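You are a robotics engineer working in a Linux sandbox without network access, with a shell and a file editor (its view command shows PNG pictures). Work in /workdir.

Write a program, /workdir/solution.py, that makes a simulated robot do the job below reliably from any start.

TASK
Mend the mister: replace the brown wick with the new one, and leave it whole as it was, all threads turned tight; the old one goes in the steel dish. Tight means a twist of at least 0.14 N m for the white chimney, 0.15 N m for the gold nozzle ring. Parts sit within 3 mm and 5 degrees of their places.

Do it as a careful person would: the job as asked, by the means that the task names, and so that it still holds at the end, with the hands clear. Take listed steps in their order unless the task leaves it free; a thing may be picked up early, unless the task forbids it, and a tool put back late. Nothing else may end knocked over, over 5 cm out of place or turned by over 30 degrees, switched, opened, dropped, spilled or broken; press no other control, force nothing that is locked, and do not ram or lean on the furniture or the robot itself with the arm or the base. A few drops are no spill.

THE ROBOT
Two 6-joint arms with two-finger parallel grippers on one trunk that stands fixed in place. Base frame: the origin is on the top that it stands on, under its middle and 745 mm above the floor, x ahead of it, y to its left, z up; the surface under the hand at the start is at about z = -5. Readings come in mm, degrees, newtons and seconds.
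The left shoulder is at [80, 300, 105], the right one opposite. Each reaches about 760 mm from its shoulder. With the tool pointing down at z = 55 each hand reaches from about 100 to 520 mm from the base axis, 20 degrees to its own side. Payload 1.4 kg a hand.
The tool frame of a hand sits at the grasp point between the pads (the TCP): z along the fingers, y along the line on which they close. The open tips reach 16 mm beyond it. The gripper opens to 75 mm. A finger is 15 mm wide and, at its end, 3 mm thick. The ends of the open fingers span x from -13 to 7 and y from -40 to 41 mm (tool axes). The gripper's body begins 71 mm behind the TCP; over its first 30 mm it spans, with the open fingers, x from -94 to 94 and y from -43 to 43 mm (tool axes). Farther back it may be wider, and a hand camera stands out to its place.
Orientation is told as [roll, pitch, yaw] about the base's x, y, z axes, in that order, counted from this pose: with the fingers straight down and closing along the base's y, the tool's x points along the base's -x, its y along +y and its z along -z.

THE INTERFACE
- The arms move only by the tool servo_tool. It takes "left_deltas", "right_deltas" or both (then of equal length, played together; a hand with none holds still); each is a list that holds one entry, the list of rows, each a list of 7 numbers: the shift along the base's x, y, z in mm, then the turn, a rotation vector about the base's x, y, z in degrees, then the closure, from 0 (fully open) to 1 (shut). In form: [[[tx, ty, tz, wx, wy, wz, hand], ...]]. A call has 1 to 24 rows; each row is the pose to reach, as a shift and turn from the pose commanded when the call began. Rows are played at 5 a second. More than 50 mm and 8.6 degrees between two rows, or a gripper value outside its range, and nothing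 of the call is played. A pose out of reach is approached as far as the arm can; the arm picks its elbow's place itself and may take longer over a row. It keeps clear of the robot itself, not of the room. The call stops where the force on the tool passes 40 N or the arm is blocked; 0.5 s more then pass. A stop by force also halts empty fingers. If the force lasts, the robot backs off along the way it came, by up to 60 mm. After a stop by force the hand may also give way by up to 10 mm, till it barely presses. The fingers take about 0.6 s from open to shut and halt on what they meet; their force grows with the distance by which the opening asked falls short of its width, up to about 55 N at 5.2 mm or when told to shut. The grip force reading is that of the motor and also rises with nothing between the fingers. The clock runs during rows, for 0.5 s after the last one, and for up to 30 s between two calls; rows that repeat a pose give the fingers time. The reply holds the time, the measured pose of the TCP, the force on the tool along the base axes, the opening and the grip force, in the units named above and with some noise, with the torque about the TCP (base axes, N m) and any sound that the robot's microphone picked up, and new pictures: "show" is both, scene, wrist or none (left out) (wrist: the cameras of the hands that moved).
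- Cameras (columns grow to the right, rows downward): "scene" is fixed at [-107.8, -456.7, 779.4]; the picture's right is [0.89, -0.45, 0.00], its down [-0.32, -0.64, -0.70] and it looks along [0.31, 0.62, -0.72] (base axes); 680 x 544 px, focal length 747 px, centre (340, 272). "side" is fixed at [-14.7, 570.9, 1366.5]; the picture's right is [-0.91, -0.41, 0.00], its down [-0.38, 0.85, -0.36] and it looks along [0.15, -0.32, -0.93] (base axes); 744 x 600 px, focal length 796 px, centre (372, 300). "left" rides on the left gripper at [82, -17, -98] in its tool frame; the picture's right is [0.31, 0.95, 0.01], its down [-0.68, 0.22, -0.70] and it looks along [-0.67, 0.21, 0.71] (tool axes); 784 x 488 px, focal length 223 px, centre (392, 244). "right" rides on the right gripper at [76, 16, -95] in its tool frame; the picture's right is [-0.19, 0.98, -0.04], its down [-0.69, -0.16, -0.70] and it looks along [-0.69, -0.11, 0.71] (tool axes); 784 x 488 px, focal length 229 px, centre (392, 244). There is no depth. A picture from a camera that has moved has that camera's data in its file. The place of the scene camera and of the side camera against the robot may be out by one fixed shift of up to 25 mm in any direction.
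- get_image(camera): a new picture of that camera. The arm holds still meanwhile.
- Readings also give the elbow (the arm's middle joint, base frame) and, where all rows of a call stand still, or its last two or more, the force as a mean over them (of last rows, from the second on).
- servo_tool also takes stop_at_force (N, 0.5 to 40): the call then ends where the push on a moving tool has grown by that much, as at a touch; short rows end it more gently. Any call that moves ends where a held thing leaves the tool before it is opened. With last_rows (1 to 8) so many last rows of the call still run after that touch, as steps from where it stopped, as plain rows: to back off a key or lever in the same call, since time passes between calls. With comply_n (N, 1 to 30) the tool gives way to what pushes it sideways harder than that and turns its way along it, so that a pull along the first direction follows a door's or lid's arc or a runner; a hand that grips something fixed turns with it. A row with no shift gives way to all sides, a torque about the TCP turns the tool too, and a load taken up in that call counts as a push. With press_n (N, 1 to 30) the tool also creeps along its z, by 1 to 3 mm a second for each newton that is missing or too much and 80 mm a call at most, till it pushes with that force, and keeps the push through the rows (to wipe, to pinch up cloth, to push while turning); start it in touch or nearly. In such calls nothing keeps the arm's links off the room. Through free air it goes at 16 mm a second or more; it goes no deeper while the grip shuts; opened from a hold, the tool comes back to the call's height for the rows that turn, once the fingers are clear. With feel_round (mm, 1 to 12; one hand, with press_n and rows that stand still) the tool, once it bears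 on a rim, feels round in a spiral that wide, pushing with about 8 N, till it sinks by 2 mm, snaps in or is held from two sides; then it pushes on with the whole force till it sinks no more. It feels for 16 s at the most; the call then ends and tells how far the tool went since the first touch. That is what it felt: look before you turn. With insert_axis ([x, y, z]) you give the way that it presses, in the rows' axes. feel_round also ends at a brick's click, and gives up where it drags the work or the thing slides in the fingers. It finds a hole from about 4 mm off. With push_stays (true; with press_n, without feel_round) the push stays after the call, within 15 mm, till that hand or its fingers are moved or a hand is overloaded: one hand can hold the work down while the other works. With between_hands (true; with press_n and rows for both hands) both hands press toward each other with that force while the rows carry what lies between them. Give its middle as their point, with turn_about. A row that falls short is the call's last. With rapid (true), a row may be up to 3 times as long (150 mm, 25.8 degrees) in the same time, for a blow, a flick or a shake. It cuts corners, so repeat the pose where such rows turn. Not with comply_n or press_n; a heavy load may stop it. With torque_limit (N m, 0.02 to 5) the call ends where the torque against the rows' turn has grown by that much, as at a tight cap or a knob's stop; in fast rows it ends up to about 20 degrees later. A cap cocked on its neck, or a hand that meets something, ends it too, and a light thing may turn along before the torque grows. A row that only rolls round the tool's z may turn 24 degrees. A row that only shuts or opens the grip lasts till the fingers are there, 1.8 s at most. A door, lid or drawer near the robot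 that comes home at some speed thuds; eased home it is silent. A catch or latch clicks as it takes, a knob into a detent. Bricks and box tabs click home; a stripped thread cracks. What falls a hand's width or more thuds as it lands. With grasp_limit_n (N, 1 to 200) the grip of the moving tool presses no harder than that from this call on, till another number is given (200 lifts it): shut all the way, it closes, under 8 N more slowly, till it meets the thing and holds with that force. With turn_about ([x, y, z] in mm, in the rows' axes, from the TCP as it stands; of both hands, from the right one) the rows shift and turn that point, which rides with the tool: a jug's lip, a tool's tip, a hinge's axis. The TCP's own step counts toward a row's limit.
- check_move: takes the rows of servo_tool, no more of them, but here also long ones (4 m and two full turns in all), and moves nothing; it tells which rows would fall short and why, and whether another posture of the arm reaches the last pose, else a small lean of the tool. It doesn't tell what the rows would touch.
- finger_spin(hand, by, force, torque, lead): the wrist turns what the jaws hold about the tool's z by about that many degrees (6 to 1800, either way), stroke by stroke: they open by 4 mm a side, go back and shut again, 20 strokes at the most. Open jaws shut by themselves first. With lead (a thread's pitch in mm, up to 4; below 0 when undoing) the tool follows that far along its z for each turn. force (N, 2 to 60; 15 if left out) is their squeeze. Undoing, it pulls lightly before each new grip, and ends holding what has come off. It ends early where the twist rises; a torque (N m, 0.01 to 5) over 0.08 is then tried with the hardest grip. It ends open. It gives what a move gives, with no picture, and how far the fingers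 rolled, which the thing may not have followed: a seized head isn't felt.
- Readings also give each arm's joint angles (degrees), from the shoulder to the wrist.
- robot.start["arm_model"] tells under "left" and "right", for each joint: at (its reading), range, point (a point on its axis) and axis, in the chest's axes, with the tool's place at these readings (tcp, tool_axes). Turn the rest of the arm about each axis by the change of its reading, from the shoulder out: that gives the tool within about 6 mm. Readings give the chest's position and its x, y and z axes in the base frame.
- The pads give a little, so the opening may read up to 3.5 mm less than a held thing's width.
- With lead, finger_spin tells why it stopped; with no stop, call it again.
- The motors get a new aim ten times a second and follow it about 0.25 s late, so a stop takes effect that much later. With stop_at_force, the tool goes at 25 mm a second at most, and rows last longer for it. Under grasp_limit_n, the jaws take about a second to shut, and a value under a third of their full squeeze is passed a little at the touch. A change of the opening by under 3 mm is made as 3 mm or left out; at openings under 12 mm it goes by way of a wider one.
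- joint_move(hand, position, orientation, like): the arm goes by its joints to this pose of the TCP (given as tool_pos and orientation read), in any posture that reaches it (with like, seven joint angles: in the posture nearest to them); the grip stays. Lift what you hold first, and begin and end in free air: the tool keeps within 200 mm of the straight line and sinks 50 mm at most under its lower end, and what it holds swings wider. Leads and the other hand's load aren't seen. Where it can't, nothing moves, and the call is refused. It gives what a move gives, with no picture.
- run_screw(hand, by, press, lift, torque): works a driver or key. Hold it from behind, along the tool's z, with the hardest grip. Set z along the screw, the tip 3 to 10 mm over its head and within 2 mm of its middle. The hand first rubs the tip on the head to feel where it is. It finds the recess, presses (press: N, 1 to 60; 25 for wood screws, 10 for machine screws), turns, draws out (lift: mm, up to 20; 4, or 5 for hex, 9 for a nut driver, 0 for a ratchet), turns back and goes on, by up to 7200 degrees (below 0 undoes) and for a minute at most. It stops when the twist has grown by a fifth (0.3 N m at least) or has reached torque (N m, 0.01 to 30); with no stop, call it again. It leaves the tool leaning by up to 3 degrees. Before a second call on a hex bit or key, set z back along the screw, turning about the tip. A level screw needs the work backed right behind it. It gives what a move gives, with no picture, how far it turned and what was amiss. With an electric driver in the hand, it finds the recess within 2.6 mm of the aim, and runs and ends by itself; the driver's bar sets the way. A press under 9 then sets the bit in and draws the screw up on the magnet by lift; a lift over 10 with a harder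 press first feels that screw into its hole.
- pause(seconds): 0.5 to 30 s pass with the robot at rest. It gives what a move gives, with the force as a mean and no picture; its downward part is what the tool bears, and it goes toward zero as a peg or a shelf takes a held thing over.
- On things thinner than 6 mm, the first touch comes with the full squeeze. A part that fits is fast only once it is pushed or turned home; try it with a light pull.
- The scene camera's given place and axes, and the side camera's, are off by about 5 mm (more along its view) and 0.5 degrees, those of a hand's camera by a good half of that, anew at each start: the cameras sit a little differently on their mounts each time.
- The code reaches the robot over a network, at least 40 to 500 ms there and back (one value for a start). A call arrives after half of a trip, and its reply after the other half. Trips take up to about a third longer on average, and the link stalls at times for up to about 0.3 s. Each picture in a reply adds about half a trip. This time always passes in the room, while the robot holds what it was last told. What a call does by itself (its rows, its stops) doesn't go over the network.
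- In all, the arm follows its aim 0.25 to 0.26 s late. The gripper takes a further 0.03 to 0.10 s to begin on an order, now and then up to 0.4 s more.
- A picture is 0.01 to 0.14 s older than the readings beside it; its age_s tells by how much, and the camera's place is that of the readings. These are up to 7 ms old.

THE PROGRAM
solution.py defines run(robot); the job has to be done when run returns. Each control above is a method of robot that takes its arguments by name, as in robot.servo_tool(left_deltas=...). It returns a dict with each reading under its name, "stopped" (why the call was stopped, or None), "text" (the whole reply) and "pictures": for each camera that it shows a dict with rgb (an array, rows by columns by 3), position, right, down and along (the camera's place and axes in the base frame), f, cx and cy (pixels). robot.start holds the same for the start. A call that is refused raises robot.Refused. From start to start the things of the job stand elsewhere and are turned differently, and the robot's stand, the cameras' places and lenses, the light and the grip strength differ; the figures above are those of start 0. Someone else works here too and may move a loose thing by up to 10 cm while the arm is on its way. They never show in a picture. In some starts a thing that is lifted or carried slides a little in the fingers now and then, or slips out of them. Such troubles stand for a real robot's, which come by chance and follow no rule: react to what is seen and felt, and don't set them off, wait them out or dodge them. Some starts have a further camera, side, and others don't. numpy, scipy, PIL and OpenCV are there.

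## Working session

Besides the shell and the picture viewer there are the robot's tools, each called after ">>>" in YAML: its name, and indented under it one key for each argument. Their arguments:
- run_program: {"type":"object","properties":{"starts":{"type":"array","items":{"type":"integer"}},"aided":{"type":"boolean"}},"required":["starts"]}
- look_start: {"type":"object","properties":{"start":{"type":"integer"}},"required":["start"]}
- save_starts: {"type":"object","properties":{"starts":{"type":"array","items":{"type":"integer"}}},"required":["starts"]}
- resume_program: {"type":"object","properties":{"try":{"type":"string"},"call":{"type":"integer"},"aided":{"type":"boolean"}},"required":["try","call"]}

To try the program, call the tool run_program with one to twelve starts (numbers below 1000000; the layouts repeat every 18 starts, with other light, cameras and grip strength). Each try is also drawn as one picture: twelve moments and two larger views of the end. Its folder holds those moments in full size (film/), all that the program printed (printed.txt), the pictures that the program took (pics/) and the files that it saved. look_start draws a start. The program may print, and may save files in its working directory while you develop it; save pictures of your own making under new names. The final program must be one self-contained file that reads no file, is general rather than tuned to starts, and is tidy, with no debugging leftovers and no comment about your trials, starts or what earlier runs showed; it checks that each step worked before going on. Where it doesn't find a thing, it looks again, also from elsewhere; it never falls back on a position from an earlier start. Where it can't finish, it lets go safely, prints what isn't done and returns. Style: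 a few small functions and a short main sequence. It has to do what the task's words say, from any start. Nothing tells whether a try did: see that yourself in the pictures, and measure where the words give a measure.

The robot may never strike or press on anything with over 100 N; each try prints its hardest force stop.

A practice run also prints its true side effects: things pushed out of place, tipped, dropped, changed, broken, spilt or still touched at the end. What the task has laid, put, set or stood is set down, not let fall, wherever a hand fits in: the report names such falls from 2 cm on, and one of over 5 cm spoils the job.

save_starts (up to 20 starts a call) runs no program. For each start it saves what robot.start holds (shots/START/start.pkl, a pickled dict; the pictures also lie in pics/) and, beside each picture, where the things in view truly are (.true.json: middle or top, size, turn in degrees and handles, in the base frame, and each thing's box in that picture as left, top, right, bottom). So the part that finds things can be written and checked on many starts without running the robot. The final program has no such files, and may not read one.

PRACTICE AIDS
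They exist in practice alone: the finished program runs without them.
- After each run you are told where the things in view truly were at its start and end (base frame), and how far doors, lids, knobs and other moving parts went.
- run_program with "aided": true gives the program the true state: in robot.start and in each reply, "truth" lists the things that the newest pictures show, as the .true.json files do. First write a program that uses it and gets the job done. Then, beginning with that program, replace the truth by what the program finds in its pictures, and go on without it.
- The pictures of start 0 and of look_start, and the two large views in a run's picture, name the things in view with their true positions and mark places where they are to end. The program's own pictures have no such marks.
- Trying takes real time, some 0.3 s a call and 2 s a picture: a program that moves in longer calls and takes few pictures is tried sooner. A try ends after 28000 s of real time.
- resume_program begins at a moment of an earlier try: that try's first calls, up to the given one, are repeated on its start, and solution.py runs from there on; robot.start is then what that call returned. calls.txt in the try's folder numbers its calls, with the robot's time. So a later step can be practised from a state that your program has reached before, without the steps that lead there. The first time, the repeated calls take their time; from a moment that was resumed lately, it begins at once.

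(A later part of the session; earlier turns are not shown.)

```bash
cd /workdir && cat src/d_arm.py src/e_hand.py
```

```text
# ---------------------------------------------------------------- kinematics and clearance

LINK_BALLS = 14
# The trunk's foot and post and the arms' foot plates, as rods with a radius.
FIXTURES = (([0, 0, -50], [0, 0, 40], 60), ([0, 0, 70], [-175, 0, 560], 26),
            ([60, 215, -25], [60, 385, -25], 58), ([60, -215, -25], [60, -385, -25], 58))
LEAFLET = np.array([[side * 210, *edge] for side in (1, -1) for edge in ((-96, 0), (40, 268), (97, 0))])
DISH_FLOOR, DISH_RIM, DISH_CORNER = 4, 23, 18


class Arm:
    """The geometry of one arm. Joint angles come as arrays of n by 6."""

    def __init__(self, start, side):
        model, chest = start["arm_model"][side], np.array(start["chest position"])
        self.used = np.ptp(model["range"], axis=1) > 0
        self.at, self.range, self.points, self.axes = (
            np.array(model[key], float)[self.used] for key in ("at", "range", "point", "axis"))
        self.points += chest
        self.base = self.points[0] * [1, 1, 0]
        self.tcp, self.turn = chest + model["tcp"], rot(rotvec(np.transpose(model["tool_axes"])))
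        self.shift = np.zeros(3)  # brings this arm's frame into line with the other's

    def chain(self, q):
        """Tool position and axes, and a point and the axis of each joint."""
        turn, shift = np.tile(np.eye(3), (len(q), 1, 1)), np.tile(self.shift, (len(q), 1))
        points, axes = [], []
        for point, axis, by in zip(self.points, unit(self.axes), (q - self.at).T):
            points.append(turn @ point + shift)
            axes.append(turn @ axis)
            turn = turn @ rot(by[:, None] * axis)
            shift = points[-1] - turn @ point
        return turn @ self.tcp + shift, turn @ self.turn, np.stack(points, 1), np.stack(axes, 1)

    def solve(self, p, turn, limits, seed=None):
        """Joint angles for tool poses, and how far each is missed. At a joint's limit the tool leans."""
        turn = np.reshape(turn, (-1, 3, 3))
        p = np.broadcast_to(p, (len(turn), 3))
        q = np.tile((0, 20, 80, 60, 90, 0) if seed is None else seed, (len(p), 1)).astype(float)
        if seed is None:
            q[:, 0] = self.axes[0, 2] * bearing(p - 150 * turn[:, :, 2] - self.base)
        for _ in range(30):
            tool, axes, points, joints = self.chain(q)
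            miss = np.c_[p - tool, 0.7 * rotvec(turn @ axes.transpose(0, 2, 1))]
            slope = np.concatenate([np.radians(np.cross(joints, tool[:, None] - points)), 0.7 * joints], 2)
            for _ in range(2):
                step = np.linalg.solve(slope @ slope.transpose(0, 2, 1) + 0.005 * np.eye(6), slope @ miss[..., None])[..., 0]
                slope[(q <= limits[:, 0]) & (step < 0) | (q >= limits[:, 1]) & (step > 0)] = 0
            q = np.clip(q + step / np.maximum(np.abs(step).max(1, keepdims=True) / 25, 1), *limits.T)
            if np.abs(step).max() < 0.005:
                break
        return q, length(miss * [1, 1, 1, 1.4, 1.4, 1.4])

    def balls(self, q, carried):
        """Balls (x, y, z, radius) that cover the links, then those carried in the tool frame."""
        p, turn, points, axes = self.chain(q)
        shoulder, elbow, wrist = points[:, 1], points[:, 2], points[:, 3]
        hump = elbow + 60 * np.cross(unit(wrist - elbow), axes[:, 2]) + 0.15 * (wrist - elbow)
        centres = [a + (b - a) * t for a, b in ((shoulder, elbow), (hump, wrist)) for t in np.linspace(0, 1, 6)]
        centres += [points[:, 4] + axes[:, 4] * out for out in (-35, 15)]
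        links = np.concatenate([np.stack(centres, 1), np.full((len(q), LINK_BALLS, 1), 42)], 2)
        carried = np.tile(carried, (len(q), 1, 1))
        carried[..., :3] = carried[..., :3] @ turn.transpose(0, 2, 1) + p[:, None]
        return np.concatenate([links, carried], 1)


def gripper_balls(width, camera):
    """Balls (x, y, z, radius) in the tool frame that cover a gripper and, last, its camera."""
    finger = np.array([[0, 0, 9, 7], [-5, 1, -2, 12], [-12, 4, -20, 19], [-22, 11, -48, 28]], float)
    body = [[-44, 0, -85, 50], [-44, 0, -125, 42], [25, camera[1] / 2, -120, 20], [*(camera + [6, 0, -9]), 28]]
    return np.vstack([(finger + [0, width / 2, 0, 0]) * [1, side, 1, 1] for side in (1, -1)] + [body])


def rod_distance(points, a, b):
    along = np.clip(((points - a) * (b - a)).sum(-1) / ((b - a) ** 2).sum(-1), 0, 1)
    return length(points - a - along[..., None] * (b - a))


@dataclass
class Dish:
    centre: np.ndarray
    yaw: float
    size: tuple

    def beyond(self, points):
        """How far points lie outside the rim, seen from above."""
        out = np.abs((points - self.centre)[..., :2] @ rot(UP * self.yaw)[:2, :2]) - np.array(self.size) / 2 + DISH_CORNER
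        return length(np.maximum(out, 0)) + np.minimum(out.max(-1), 0) - DISH_CORNER


class Area:
    """The convex hull of discs, seen from above."""
    WAYS = heading(np.arange(0, 360, 5))[:, :2].T

    def __init__(self):
        self.extent = np.full(72, -1e4)

    def add(self, centres, radii):
        self.extent = np.maximum(self.extent, (np.atleast_2d(centres)[:, :2] @ self.WAYS + np.reshape(radii, (-1, 1))).max(0))

    def depth(self, points):
        return (self.extent - points[..., :2] @ self.WAYS).min(-1)


class Room:
    """What is known of the table and the things on it."""

    def __init__(self):
        self.table = -5.0
        self.floor = 285.0  # the height that hands keep above what has not been found yet
        self.leaflet = None  # foot centre and axes
        self.dish = None
        self.things = {}
        self.top, self.air = Area(), Area()  # where there is sure to be table, and to be no wall
        for a, b, _ in FIXTURES:
            self.cover([a, b] if b[2] < 100 else a, 40, 100)

    def cover(self, centres, top, air):
        self.top.add(centres, top)
        self.air.add(centres, air)

    def distance(self, points, skip=()):
        """A lower bound of the distance from points to the things on the table."""
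        gaps = [rod_distance(points, np.array(a), np.array(b)) - r for a, b, r in FIXTURES]
        if self.leaflet:
            u, n, z = np.moveaxis((points - self.leaflet[0]) @ self.leaflet[1], -1, 0)
            gaps.append(np.max([np.abs(u) - 210, n - 97, z - 265, -(n + 96) * 0.89 + z * 0.45], 0) - 12)
        if self.dish:
            out = [np.abs(self.dish.beyond(points) + 4) - 4, points[..., 2] - self.table - DISH_RIM]
            gaps.append(np.hypot(*np.maximum(out, 0)))
        for name, body in self.things.items():
            if name not in skip:
                r, z = body.local(points)
                for shape in body.shapes:
                    gaps.append(body.scale * np.hypot(*np.maximum([r - shape.radius, np.maximum(z - shape.top, shape.foot - z)], 0)))
        return np.min(gaps, 0)


# ---------------------------------------------------------------- moving a hand

class Hand:
    """One arm with its gripper and camera. Poses are readings corrected by the joint offsets."""
    FRICTION = np.array([0.1, 0.15, 0.2, 0.55, 0.35, 0.5])  # degrees by which each joint trails

    def __init__(self, robot, side, room):
        self.robot, self.side, self.room = robot, side, room
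        self.arm = Arm(robot.start, side)
        self.other = None  # the other hand
        self.home = None  # joint angles of the raised rest pose, once the arm has been there
        self.offset, self.slack = np.zeros(6), np.zeros(6)
        self.closure = 0.0
        self.held, self.held_width = None, 0.0  # the body in the fingers, in the tool frame
        self.note(robot.start)
        view = View(robot.start["pictures"][side])
        self.camera = (view.eye - self.p) @ self.turn + mount_error(view, self.p, self.turn, self.width)
        self.camera_axes = view.axes @ self.turn
        balls = self.balls(self.q[None])[0]
        room.air.add(balls[:, :3], balls[:, 3] + 10)

    def read(self, name):
        return np.array(self.reply[f"{self.side}_{name}"], float)

    def note(self, reply):
        self.reply = reply
        self.width = self.read("width")
        turn = Rotation.from_euler("xyz", self.read("orientation"), degrees=True).as_matrix() @ DOWN
        seed = self.read("joint angles")[self.arm.used]
        self.motors = self.arm.solve(self.read("tool_pos") + self.arm.shift, turn, self.arm.range + [-5, 5], seed)[0][0]
        self.correct(self.offset)

    def correct(self, offset):
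        self.offset, self.q = offset, self.motors + offset
        self.p, self.turn = self.pose(self.q)
        self.limits = self.arm.range + [2, -2] + offset[:, None]

    def pose(self, q):
        (p,), (turn,), _, _ = self.arm.chain(q[None])
        return p, turn

    def in_tool(self, body):
        return body.moved(self.turn.T, -self.p @ self.turn)

    @property
    def load(self):
        """The held body in the base frame."""
        return self.held.moved(self.turn, self.p)

    def view(self, picture=None):
        view = View(picture or self.robot.get_image(camera=self.side)["pictures"][self.side])
        view.motors = self.motors
        self.place_camera(view)
        hide_hand(view, self.p, self.turn, self.width)
        return view

    def place_camera(self, view):
        p, turn = self.pose(view.motors + self.offset)
        view.eye, view.axes = p + turn @ self.camera, self.camera_axes @ turn.T

    def servo(self, rows, **options):
        rows = [[*map(float, row), float(self.closure)] for row in rows]
        self.note(self.robot.servo_tool(**{f"{self.side}_deltas": [rows]}, **options))
        stopped = self.reply["stopped"]
        if self.held and (self.width < self.held_width - 4 or "left the tool" in str(stopped)):
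            raise Slipped()
        return stopped

    def open(self, width):
        self.held, self.closure = None, np.clip(1 - width / 75, 0, 1)
        self.servo(np.zeros((1, 6)))

    def shut(self, squeeze):
        self.closure = 1
        self.servo(np.zeros((2, 6)), grasp_limit_n=squeeze)

    def play(self, path, **options):
        """Run through joint poses, the command leading each joint by its friction. Returns why it stopped."""
        aims, last = [self.motors + self.slack], self.q
        for q in path:
            self.slack, last = np.clip(self.slack + 8 * (q - last), -self.FRICTION, self.FRICTION), q
            aims.append(q - self.offset + self.slack)
        p, turn = self.arm.chain(np.array(aims))[:2]
        steps = np.maximum(length(np.diff(p, axis=0)) / 42, length(rotvec(turn[1:] @ turn[:-1].transpose(0, 2, 1))) / 8.2)
        rows = [row for a, b, n in zip(aims, aims[1:], steps) for row in np.linspace(a, b, 2 + int(n))[1:]]
        p, turn = self.arm.chain(np.array(aims[:1] + rows + aims[-1:]))[:2]
        for i in range(0, len(rows), 24):
            stopped = self.servo(np.c_[p[i + 1:i + 25] - p[i], rotvec(turn[i + 1:i + 25] @ turn[i].T)], **options)
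            if stopped:
                self.slack = np.zeros(6)
                return stopped
        self.slack = np.clip(aims[-1] - self.motors, -self.FRICTION, self.FRICTION)

    def move(self, path):
        if self.play(path):
            raise Failed(f"the {self.side} arm was stopped: {self.reply['stopped']}")

    def line(self, p, turn, step=15):
        """Joint poses along the straight way to a tool pose."""
        by = rotvec(turn @ self.turn.T)
        t = np.linspace(0, 1, 2 + int(max(length(p - self.p) / step, length(by) / 5)))[1:, None]
        return self.arm.solve(self.p + t * (p - self.p), rot(t * by) @ self.turn, self.limits, self.q)[0]

    def nudged(self, shift):
        """The joint pose that shifts the tool a little without the wrist, whose joints stick more."""
        _, _, (points,), (axes,) = self.arm.chain(self.q[None])
        slope = np.radians(np.cross(axes[:3], self.p - points[:3]))
        return self.q + np.r_[np.linalg.solve(slope @ slope.T + 0.01 * np.eye(3), slope @ shift), 0, 0, 0]

    def glide(self, p, turn=None, tolerance=0.8, spot=(0, 0, 15)):
        """Go straight to a pose, and take up what the soft joints leave undone at a spot of the tool."""
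        turn = self.turn if turn is None else turn
        for _ in range(6):
            path = self.line(p, turn)
            aim, axes = self.pose(path[-1])
            miss = aim + axes @ spot - self.p - self.turn @ spot
            if length(miss) > 5 or length(rotvec(axes @ self.turn.T) * [1, 1, 0.3]) > 1.2:
                self.move(path)
            elif length(miss) > tolerance:
                self.move([self.nudged(miss)])
            else:
                break

    def balls(self, q):
        """Balls round the arm, the gripper and what it holds."""
        gripper = gripper_balls(self.width, self.camera)
        return self.arm.balls(q, np.vstack([gripper, self.held.balls()]) if self.held else gripper)

    def clearance(self, q, skip=(), low=False):
        """The least distance to the room and to the robot itself, for each joint pose.

        With `low`, the fingers and their load may come down to the table.
        """
        room, balls = self.room, self.balls(q)
        centres, radii = balls[..., :3], balls[..., 3]
        others = np.vstack([self.other.balls(self.other.q[None])[0], [*(self.other.arm.base + 40 * UP), 55]])
        gaps = [(room.distance(centres, skip) - radii)[:, 2:], room.air.depth(centres) - radii + 25,
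                (centres[..., 2] - radii - room.floor + 100 * (low & (radii < 22)))[:, 6:],
                (cdist(centres.reshape(-1, 3), others[:, :3]) - others[:, 3]).min(1).reshape(radii.shape) - radii]
        for a, b in ((self.arm.base, centres[:, :1]), (centres[:, :1], centres[:, 5:6])):
            gaps.append((rod_distance(centres, a, b) - radii - 36)[:, LINK_BALLS:])
        return np.concatenate(gaps, 1).min(1)

    def between(self, *corners):
        """Joint poses through the corners, close enough together to be rows."""
        parts = []
        for a, b in zip(corners, corners[1:]):
            p, turn = self.arm.chain(np.linspace(a, b, 9))[:2]
            rows = max(length(np.diff(p, axis=0)).max() / 30, length(rotvec(turn[1:] @ turn[:-1].transpose(0, 2, 1))).max() / 6.5)
            parts.append(np.linspace(a, b, 2 + int(8 * rows))[1:])
        return np.vstack(parts)

    def route(self, goal, margin=30):
        """A short joint path to the goal that keeps clear of things and, with a load, does not tip it much."""
        ends = self.clearance(np.array([self.q, goal]))
        best = (np.inf, None)
        for attempt in range(400):
            corners = np.linspace(self.q, goal, 2 + min(attempt, 1) + attempt % 2 * (attempt > 50))
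            noise = RANDOM.normal(size=corners[1:-1].shape) * [12, 12, 15, 20, 12, 20] * RANDOM.uniform(0.2, 2.5)
            corners[1:-1] = np.clip(corners[1:-1] + noise, *self.limits.T)
            path = self.between(*corners)
            if len(path) < best[0]:
                gaps, rows = self.clearance(path), np.arange(len(path))
                least = np.minimum(ends[0] - 3 + 2 * rows, ends[1] - 3 + 2 * rows[::-1])
                cost = len(path) + 0.5 * np.maximum(margin - gaps, 0).sum()
                if self.held:
                    cost += 20 * length((self.arm.chain(path)[1] @ self.held.axis)[:, :2]).max()
                if cost < best[0] and np.all(gaps > np.minimum(least, 12)):
                    best = cost, path
            if attempt % 100 == 0 and best[1] is not None and (attempt or gaps.min() > min(*ends - 1, margin)):
                break
        return best[1]

    def travel(self, goals):
        """Go to the first of some joint poses to which there is a free way, and return its index."""
        for i, goal in enumerate(goals[:5]):
            path = self.route(goal)
            if path is not None:
                self.move(path)
                return i
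        raise Failed(f"the {self.side} arm has no free way")

    def sight(self, q, points, skip):
        """For each joint pose: the share of the points that the camera sees, and the camera's place."""
        p, turn = self.arm.chain(q)[:2]
        eyes, local = p + turn @ self.camera, (points - p[:, None]) @ turn
        x, y, z = np.moveaxis((local - self.camera) @ self.camera_axes.T, -1, 0)
        seen = (np.abs(x) < 1.45 * z) & (np.abs(y) < 0.92 * z)
        for *centre, radius in [*gripper_balls(self.width, self.camera)[:-2], *(self.held.balls() if self.held else [])]:
            seen &= rod_distance(np.array(centre), self.camera, local) > radius
        for t in np.linspace(0.1, 0.8, 8):
            seen &= self.room.distance(eyes[:, None] + t * (points - eyes[:, None]), skip) > 0
        return seen.mean(1), eyes

    def look_at(self, target, radius, distance, used, skip=()):
        """A picture of a ball from about that distance, in a posture unlike those in the list `used`."""
        n = 2500
        turn = random_turns(n, 8) @ swing(DOWN @ self.held.axis, UP) @ DOWN if self.held else random_turns(n, 24) @ DOWN
        ray = unit(RANDOM.uniform([-1.1, -0.8, 1], [1.1, 0.1, 1], (n, 3))) @ self.camera_axes
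        spot = self.camera + ray * distance * np.exp(RANDOM.exponential(0.4, (n, 1)))
        q = self.arm.solve(target - np.einsum("nij,nj->ni", turn, spot), turn, self.limits)[0]
        gaps = self.clearance(q)
        q, gaps = q[gaps > 15], gaps[gaps > 15]
        seen, eyes = self.sight(q, target + radius * np.vstack([heading(np.arange(0, 360, 60)), UP / 2, 0 * UP]), skip)
        cost = (6 * (1 - seen) + 2 * np.abs(np.log(length(eyes - target) / distance)) + (unit(eyes - target)[:, 2] - 0.8) ** 2 / 0.08
                + length(q - self.q) / 150 + np.maximum(45 - gaps, 0) / 30
                + sum(2.5 * np.exp(-(length(q - old) / 70) ** 2) for old in used))
        self.travel(q[np.argsort(cost)])
        used.append(self.q)
        return self.view()

    def rise(self):
        """Go up to the rest pose, the first time from the start pose."""
        if self.home is None:
            self.move(self.line(np.r_[self.p[:2], max(self.p[2], 170)], self.turn))
            self.move(self.line(np.r_[self.p[:2], 325], rot(UP * bearing(self.p - self.arm.base)) @ rot([0, -40, 0]) @ DOWN))
            self.home = self.q
        else:
            self.travel([self.home])
```

```bash
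cd /workdir && cat src/f_find.py
```

```text
# ---------------------------------------------------------------- finding things on the table

# The leaflet's larger drawings: place on its face (across, up), radius, darkness, warmth.
DRAWINGS = np.array([[-149, 195, 42, 1, -1], [-50, 175, 30, 0.35, -0.3], [51, 177, 30, 0.35, -0.3],
                     [152, 172, 26, 0.35, -0.3], [-157, 32, 24, 0.35, -0.3], [-154, 80, 26, 0.8, 1.5],
                     [-55, 52, 22, 0.3, 0.5], [47, 84, 38, 0.8, 1.5], [47, 32, 30, 1, -1], [149, 68, 45, 0.8, 1.5]])


def leaflet_scores(view, places, yaw):
    """How well the print shows in a picture with the leaflet at each place."""
    spots = grid(np.linspace(-190, 190, 13), np.linspace(18, 265, 9))
    ink = np.clip((DRAWINGS[:, 2] - cdist(spots, DRAWINGS[:, :2])) / 24 + 0.5, 0, 1) @ DRAWINGS[:, 3:]
    turn = rot(UP * yaw)
    face = np.c_[spots[:, 0], 0.45 * spots[:, 1] - 96, 0.89 * spots[:, 1]] @ turn.T
    facing = unit(view.eye - places - face.mean(0)) @ turn @ [0, -0.89, 0.45] > 0.15
    colour, seen = view.read(view.colours, view.project(places[facing, None] + face))
    weight = seen[..., None] / np.maximum(seen.sum(1), 1)[:, None, None]
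    a, b = (x - (x * weight).sum(1, keepdims=True) for x in (colour, ink))
    ab, aa, bb = ((x * y * weight).sum((1, 2)) for x, y in ((a, b), (a, a), (b, b)))
    scores = np.zeros(len(places))
    scores[facing] = ab / np.sqrt((aa + 0.02) * (bb + 0.05)) * np.sqrt(seen.mean(1))
    return scores


def find_leaflet(views, table, near=None):
    """The leaflet's foot centre and yaw, with a score from 0 up."""
    def best(places, yaws):
        places = np.c_[places, np.full(len(places), table)]
        scores = np.array([np.linalg.norm([np.maximum(leaflet_scores(v, places, yaw), 0) ** 1.5 for v in views], axis=0)
                           for yaw in yaws])
        i, j = np.unravel_index(scores.argmax(), scores.shape)
        return scores[i, j] ** (2 / 3), places[j], yaws[i]

    place, yaw = near or best(grid(np.arange(-500, 800, 24), np.arange(-700, 700, 24)), np.arange(0, 360, 10))[1:]
    return best(place[:2] + grid(*[np.arange(-48, 49, 6)] * 2), yaw + np.arange(-12, 13, 3))


def warm_spots(view, z, radius):
    """Places on level z that are warmer in colour than their surroundings, the clearest first."""
    top = view.overhead(z)
    warmth, seen = top.tone[..., 0] - top.tone[..., 2], np.float32(top.hidden == 0)
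    far = np.linalg.norm(grid(*[np.arange(-40, 41) * CELL] * 2), axis=1).reshape(81, 81) / radius
    means = []
    for zone in (far < 0.8, (far > 1.5) & (far < 2)):
        total, share = (cv2.filter2D(x, -1, np.float32(zone / zone.sum())) for x in (warmth * seen, seen))
        means.append((total / np.maximum(share, 0.01), share))
    score = (means[0][0] - means[1][0]) * np.minimum(1.5 * means[0][1], 1) * (means[1][1] > 0.2)
    v, u = np.nonzero((score == cv2.dilate(score, np.ones((25, 25)))) & (score > 0.12))
    return sorted(zip(score[v, u], top.ground(np.c_[u, v], z)), key=lambda spot: -spot[0])


def odd_spots(view, z):
    """Places on level z whose colour stands out from the table's, the clearest first."""
    top = view.overhead(z)
    plain = cv2.medianBlur(np.uint8(np.clip(90 * (top.tone - 3), 0, 255)), 51) / 90 + 3
    odd = top.tone - plain
    odd = np.abs(odd.mean(2)) + np.maximum(odd.mean(2), 0) + 2 * np.abs(odd[..., 0] - odd[..., 2])
    score = cv2.GaussianBlur(np.minimum(odd, 0.8) * (top.hidden == 0), (0, 0), 3)
    v, u = np.nonzero((score == cv2.dilate(score, np.ones((21, 21)))) & (score > 0.08))
    return list(zip(score[v, u], top.ground(np.c_[u, v], z)))


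def find_dish(view, table, sizes=grid((138, 150, 162), (102, 117))):
    """The rounded rectangle that fits best on the level of the dish's rim: (score, dish)."""
    top = view.overhead(table + DISH_RIM - 2)
    field = np.float32(top.edge_map(1.2) * (top.hidden == 0)[..., None])
    cells = grid(*[np.arange(-36, 37) * CELL] * 2, [0])[:, [1, 0, 2]] * [1, -1, 1]
    found = []
    for size, yaw in product(sizes, range(0, 180, 9)):
        gap = Dish(0 * UP, yaw, size).beyond(cells).reshape(73, 73) / CELL
        gy, gx = np.gradient(gap)
        rim = np.exp(-gap ** 2)
        kernel = np.dstack([gx * gx - gy * gy, 2 * gx * gy]) * rim[..., None]
        score = sum(cv2.filter2D(field[..., i], -1, np.float32(kernel[..., i] / rim.sum())) for i in (0, 1))
        _, peak, _, where = cv2.minMaxLoc(score)
        agree = (cv2.getRectSubPix(field[..., 0], (73, 73), where) * kernel[..., 0]
                 + cv2.getRectSubPix(field[..., 1], (73, 73), where) * kernel[..., 1])
        side = ((bearing(cells @ rot(UP * yaw) / [*size, 1]) + 405) // 90 % 4).astype(int)
        weakest = (np.bincount(side, agree.ravel()) / np.bincount(side, rim.ravel())).min()
        found.append((0.6 * peak + 0.4 * weakest, Dish(top.ground(where, table + DISH_RIM - 2), yaw, size)))
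    return max(found, key=lambda f: f[0])


def in_front(view, hand, name):
    """The bodies that may hide a thing."""
    things = hand.room.things
    return [body for key, body in things.items() if key != name and STAND not in body.shapes
            and rod_distance(body.middle, view.eye, things[name].middle) < 130] + ([hand.load] if hand.held else [])


def fit_thing(view, hand, name, radius=0, unsure_top=False):
    """Update the place of a thing from a picture, if it shows there; returns how far it moved."""
    thing = hand.room.things[name]
    guess, others = thing, in_front(view, hand, name)
    if unsure_top:
        guess, others = thing.rest, others + [thing.part.shifted(2 * UP)]
    standing = abs(thing.axis[2]) > 0.5
    share, body = locate(view, guess, (5, 5, 2), 1.0 if standing else 4.0, others, radius=radius)
    if share > FOUND:
        height = thing.shapes[-1].foot
        hand.room.things[name] = thing.placed(height, body.at(height), thing.axis if standing else unit(body.axis * [1, 1, 0]))
        return length(body.at(height) - thing.at(height))


def find_thing(hand, name):
    """Find a thing that may have been moved, looking from several sides if need be."""
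    used = []
    for distance in (200, 260, 300, 260, 330):
        body = hand.room.things[name]
        view = hand.look_at(body.middle, 60, distance, used, [name])
        if fit_thing(view, hand, name) is not None or fit_thing(view, hand, name, 130) is not None:
            return
    raise Failed(f"the {name} is not to be seen")


# ---------------------------------------------------------------- exploring the table

def hide_robot(view, hands, own=None):
    for hand in hands:
        view.hide_balls(hand.balls(hand.q[None])[0, :8 if hand is own else None])
        view.hide(hand.arm.base + grid([-45, 45], [-108, 108], [0, 15]))
        view.hide_balls([[*(hand.arm.base + 55 * UP), 50]])
    view.hide_balls([[0, 0, 15, 62], *np.c_[np.linspace(*FIXTURES[1][:2], 20), np.full(20, 29)]])
    return view


def hide_known(view, room):
    if room.leaflet:
        view.hide(room.leaflet[0] + LEAFLET @ room.leaflet[1].T, 8)
    for body in room.things.values():
        balls = body.balls() + [0, 0, 0, 8]
        view.hide(balls[:, :3], 0)
        view.hide_balls(balls[:0 if STAND in body.shapes else None])


def look_round(hand, views, targets=None):
    """Yields the pictures at hand, then, one by one, new ones of the targets or of the table all round."""
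    yield list(views)
    used, ways = [], np.sign(-hand.arm.base[1]) * np.array([0, 70, -70, 140, -140, 35, -35, 180, 105, -105])
    for target in hand.arm.base / 2 + [120, 0, 0] + 330 * heading(ways) if targets is None else targets:
        views.append(hide_robot(hand.look_at(target, 120, 360, used), (hand, hand.other), hand))
        yield views[-1:]


def search(name, hand, batches, propose, confirm):
    """Try the places that the pictures suggest for a thing, taking more pictures till one is confirmed."""
    spots, tried = [], []
    for batch in batches:
        for view in batch:
            hide_known(view, hand.room)
            spots += propose(view)
        for _ in range(2):
            spots = [spot for spot in spots if all(length(spot[1] - place) > 50 for place in tried)]
            if spots:
                scores, places = (np.array(x) for x in zip(*spots))
                tried.append(places[((cdist(places, places) < 60) @ scores ** 3 + scores ** 3).argmax()])
                if confirm(tried[-1]):
                    return
    raise Failed(f"the {name} was not found")


def mister_spots(view):
    fits = [locate(view, Body(STACK, spot * [1, 1, 0] - 5 * UP, UP, scale), (10, 10, 8), 0.7, radius=20)
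            for _, spot in warm_spots(view, 75, 52)[:3] for scale in (1.03, 1.11)]
    return [(share, body.origin) for share, body in fits if share > 0.5]


def fit_offsets(hand, looks, known, doubt):
    """Joint offsets, and the mister's place and scale, that agree best with looks at it from several postures."""
    motors = np.array([motor for motor, _ in looks])
    rays = np.array([(body.middle - hand.camera) / body.scale for _, body in looks])
    axes = np.array([body.axis for _, body in looks])

    def misfit(x):
        p, turn = hand.arm.chain(motors + x[:6])[:2]
        middles = p + np.einsum("nij,nj->ni", turn, hand.camera + x[9] * rays)
        leans = np.degrees(np.einsum("nij,nj->ni", turn, axes)[:, :2])
        middle = replace(known, origin=x[6:9], scale=x[9]).middle
        return np.r_[(middles - middle).ravel(), 1.3 * leans.ravel(), x[:6] / 2.5,
                     (x[6:] - [*known.origin, known.scale]) / doubt]

    x = least_squares(misfit, np.r_[hand.offset, known.origin, known.scale], loss="soft_l1", f_scale=2).x
    return x[:6], replace(known, origin=x[6:9], scale=x[9]), np.abs(misfit(x)[:3 * len(looks)]).max()


def calibrate(hand, doubt):
    """Learn a hand's joint offsets from looks at the mister. Returns the pictures, or None if it is not there."""
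    things, looks, views, used = hand.room.things, [], [], []
    known = things["mister"]
    for attempt in range(12):
        view = hand.look_at(things["mister"].middle, 70, 180 if looks else 280, used, ["mister"])
        slack = 12 if len(looks) < 2 else 5
        for radius in (20, 130):
            share, body = locate(view, things["mister"], (slack,) * 3, slack / 3, radius=radius)
            if share > FOUND:
                break
        else:
            if attempt > 1 and not looks:
                return None
            continue
        views.append(hide_robot(view, (hand, hand.other), hand))
        looks.append((hand.motors, hand.in_tool(body)))
        offset, mister, misfit = fit_offsets(hand, looks, known, doubt)
        if misfit > 8 or length(mister.origin - known.origin) > 70:
            looks, known = looks[-1:], replace(known, origin=np.r_[body.origin[:2], known.origin[2]])
            offset, mister, misfit = fit_offsets(hand, looks, known, doubt)
        hand.correct(offset)
        things["mister"], hand.room.floor = mister, min(hand.room.floor, 100)
        if len(looks) == 6:
            return views


def place_leaflet(room, views, near=None):
    score, foot, yaw = find_leaflet(views, room.table, near)
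    if score > 0.52:
        room.leaflet = foot, rot(UP * yaw)
    return score > 0.52


def meet_mister(hand, views, place):
    room = hand.room
    room.things["mister"] = Body(STACK, np.r_[place[:2], room.table], UP, 1.07)
    room.air.add(place, 170)
    looks = calibrate(hand, (25, 25, 4, 0.06))
    if not looks:
        del room.things["mister"]
        return False
    room.table = room.things["mister"].origin[2]
    room.cover(room.things["mister"].origin, 60, 170)
    foot, axes = room.leaflet
    looks.append(hide_robot(hand.look_at(foot + axes @ [0, -30, 130], 170, 380, []), (hand, hand.other), hand))
    for view in looks:
        hand.place_camera(view)
    place_leaflet(room, looks, (foot, bearing(axes[:, 0])))
    room.cover(room.leaflet[0] + LEAFLET @ room.leaflet[1].T, -10, 0)
    views += looks
    return True


def meet_stand(hand, place):
    """The stand is confirmed by its wick, seen in one place from two sides."""
    room, used = hand.room, []
    scale = room.things["mister"].scale
    room.things["wick stand"] = Body((STAND, WICK), np.r_[place[:2], room.table - STAND.foot * scale], UP, scale)
    for _ in range(4):
        view = hand.look_at(room.things["wick stand"].at(45), 50, 190, used, ["wick stand"])
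        if len(used) > 1 and fit_thing(view, hand, "wick stand") is not None:
            room.cover(room.things["wick stand"].origin, 20, 110)
            return True
        if fit_thing(view, hand, "wick stand", 90) is None and len(used) > 1:
            break
    del room.things["wick stand"]
    return False


def meet_dish(hand, place, view=None):
    room = hand.room
    view = hide_robot(view or hand.look_at(place, 80, 260, []), (hand, hand.other), hand)
    hide_known(view, room)
    if hand.held:
        view.hide_balls(hand.load.balls())
    score, dish = find_dish(view, room.table, [room.dish.size]) if room.dish else find_dish(view, room.table)
    if score > (0.4 if room.dish else 0.5) and length(dish.centre - place) < 160:
        room.dish = dish
        room.cover(dish.centre, 45, 120)
        return True
    return False


def resting_poses(shape, place, scale):
    """The ways in which a loose part can rest on the table at a place."""
    body, middle = Body((shape,), place, UP, scale), (shape.foot + shape.top) / 2
    poses = [] if shape is WICK else [body.placed(shape.foot, place)]
    if shape is HEAD:
        poses.append(body.placed(shape.top, place, -UP))
    if shape is not COVER:
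        poses += [body.placed(middle, place + shape.radius * scale * UP, way)
                  for way in heading(np.arange(0, 180 if shape in (WICK, RING) else 360, 15))]
    return poses


def meet_part(hand, shape, place):
    """A loose part is confirmed by its outline in two close looks."""
    things, used = hand.room.things, []
    for radius, slack in ((45, 5), (0, 3)):
        view = hand.look_at(place + 10 * UP, 45, 150, used)
        others = [body for body in things.values() if STAND not in body.shapes and length(body.middle - place) < 200]
        fits = []
        for pose in resting_poses(shape, place, things["mister"].scale):
            points = sweep(view, pose, radius, others)[:1] if radius else [pose]
            fits += [locate(view, start, (slack, slack, 3), 2 if pose.axis[2] else 5, others) for start in points]
        share, body = max(fits + [(0, None)], key=lambda fit: fit[0])
        if share < 0.68:
            return False
        place = np.r_[body.middle[:2], place[2]]
    axis = UP * np.sign(body.axis[2]) if abs(body.axis[2]) > 0.5 else unit(body.axis * [1, 1, 0])
    if shape in (WICK, RING) and axis @ (body.middle - hand.arm.base) > 0 and not axis[2]:
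        axis = -axis
    things[shape.name] = body.placed((shape.foot + shape.top) / 2, body.middle, axis)
    return True


def explore(robot, hands):
    """Find the leaflet, the mister, the stand and the dish; returns the hand nearest to the mister."""
    room, pictures = hands[0].room, robot.start["pictures"]
    views = [hide_robot(View(picture), hands) for name, picture in pictures.items() if name not in ("left", "right")]
    place = max(sum(map(mister_spots, views), [(0, hands[0].p)]), key=lambda spot: spot[0])[1]
    views += [hide_robot(hand.view(pictures[hand.side]), hands, hand) for hand in hands]
    hand = min(hands, key=lambda hand: length(hand.arm.base - place))
    hand.rise()
    if not any(place_leaflet(room, views) for _ in look_round(hand, views)):
        raise Failed("the leaflet, which the arms have to keep clear of, was not found")
    room.floor = 165
    search("mister", hand, look_round(hand, views), mister_spots, lambda place: meet_mister(hand, views, place))
    search("wick stand", hand, look_round(hand, views),
           lambda view: [spot for spot in warm_spots(view, room.table + 10, 42) if spot[0] > 0.17],
           lambda place: meet_stand(hand, place))
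    search("dish", hand, look_round(hand, views),
           lambda view: [(score, dish.centre) for score, dish in [find_dish(view, room.table)] if score > 0.25],
           lambda place: meet_dish(hand, place))
    room.floor = room.table
    return hand
```

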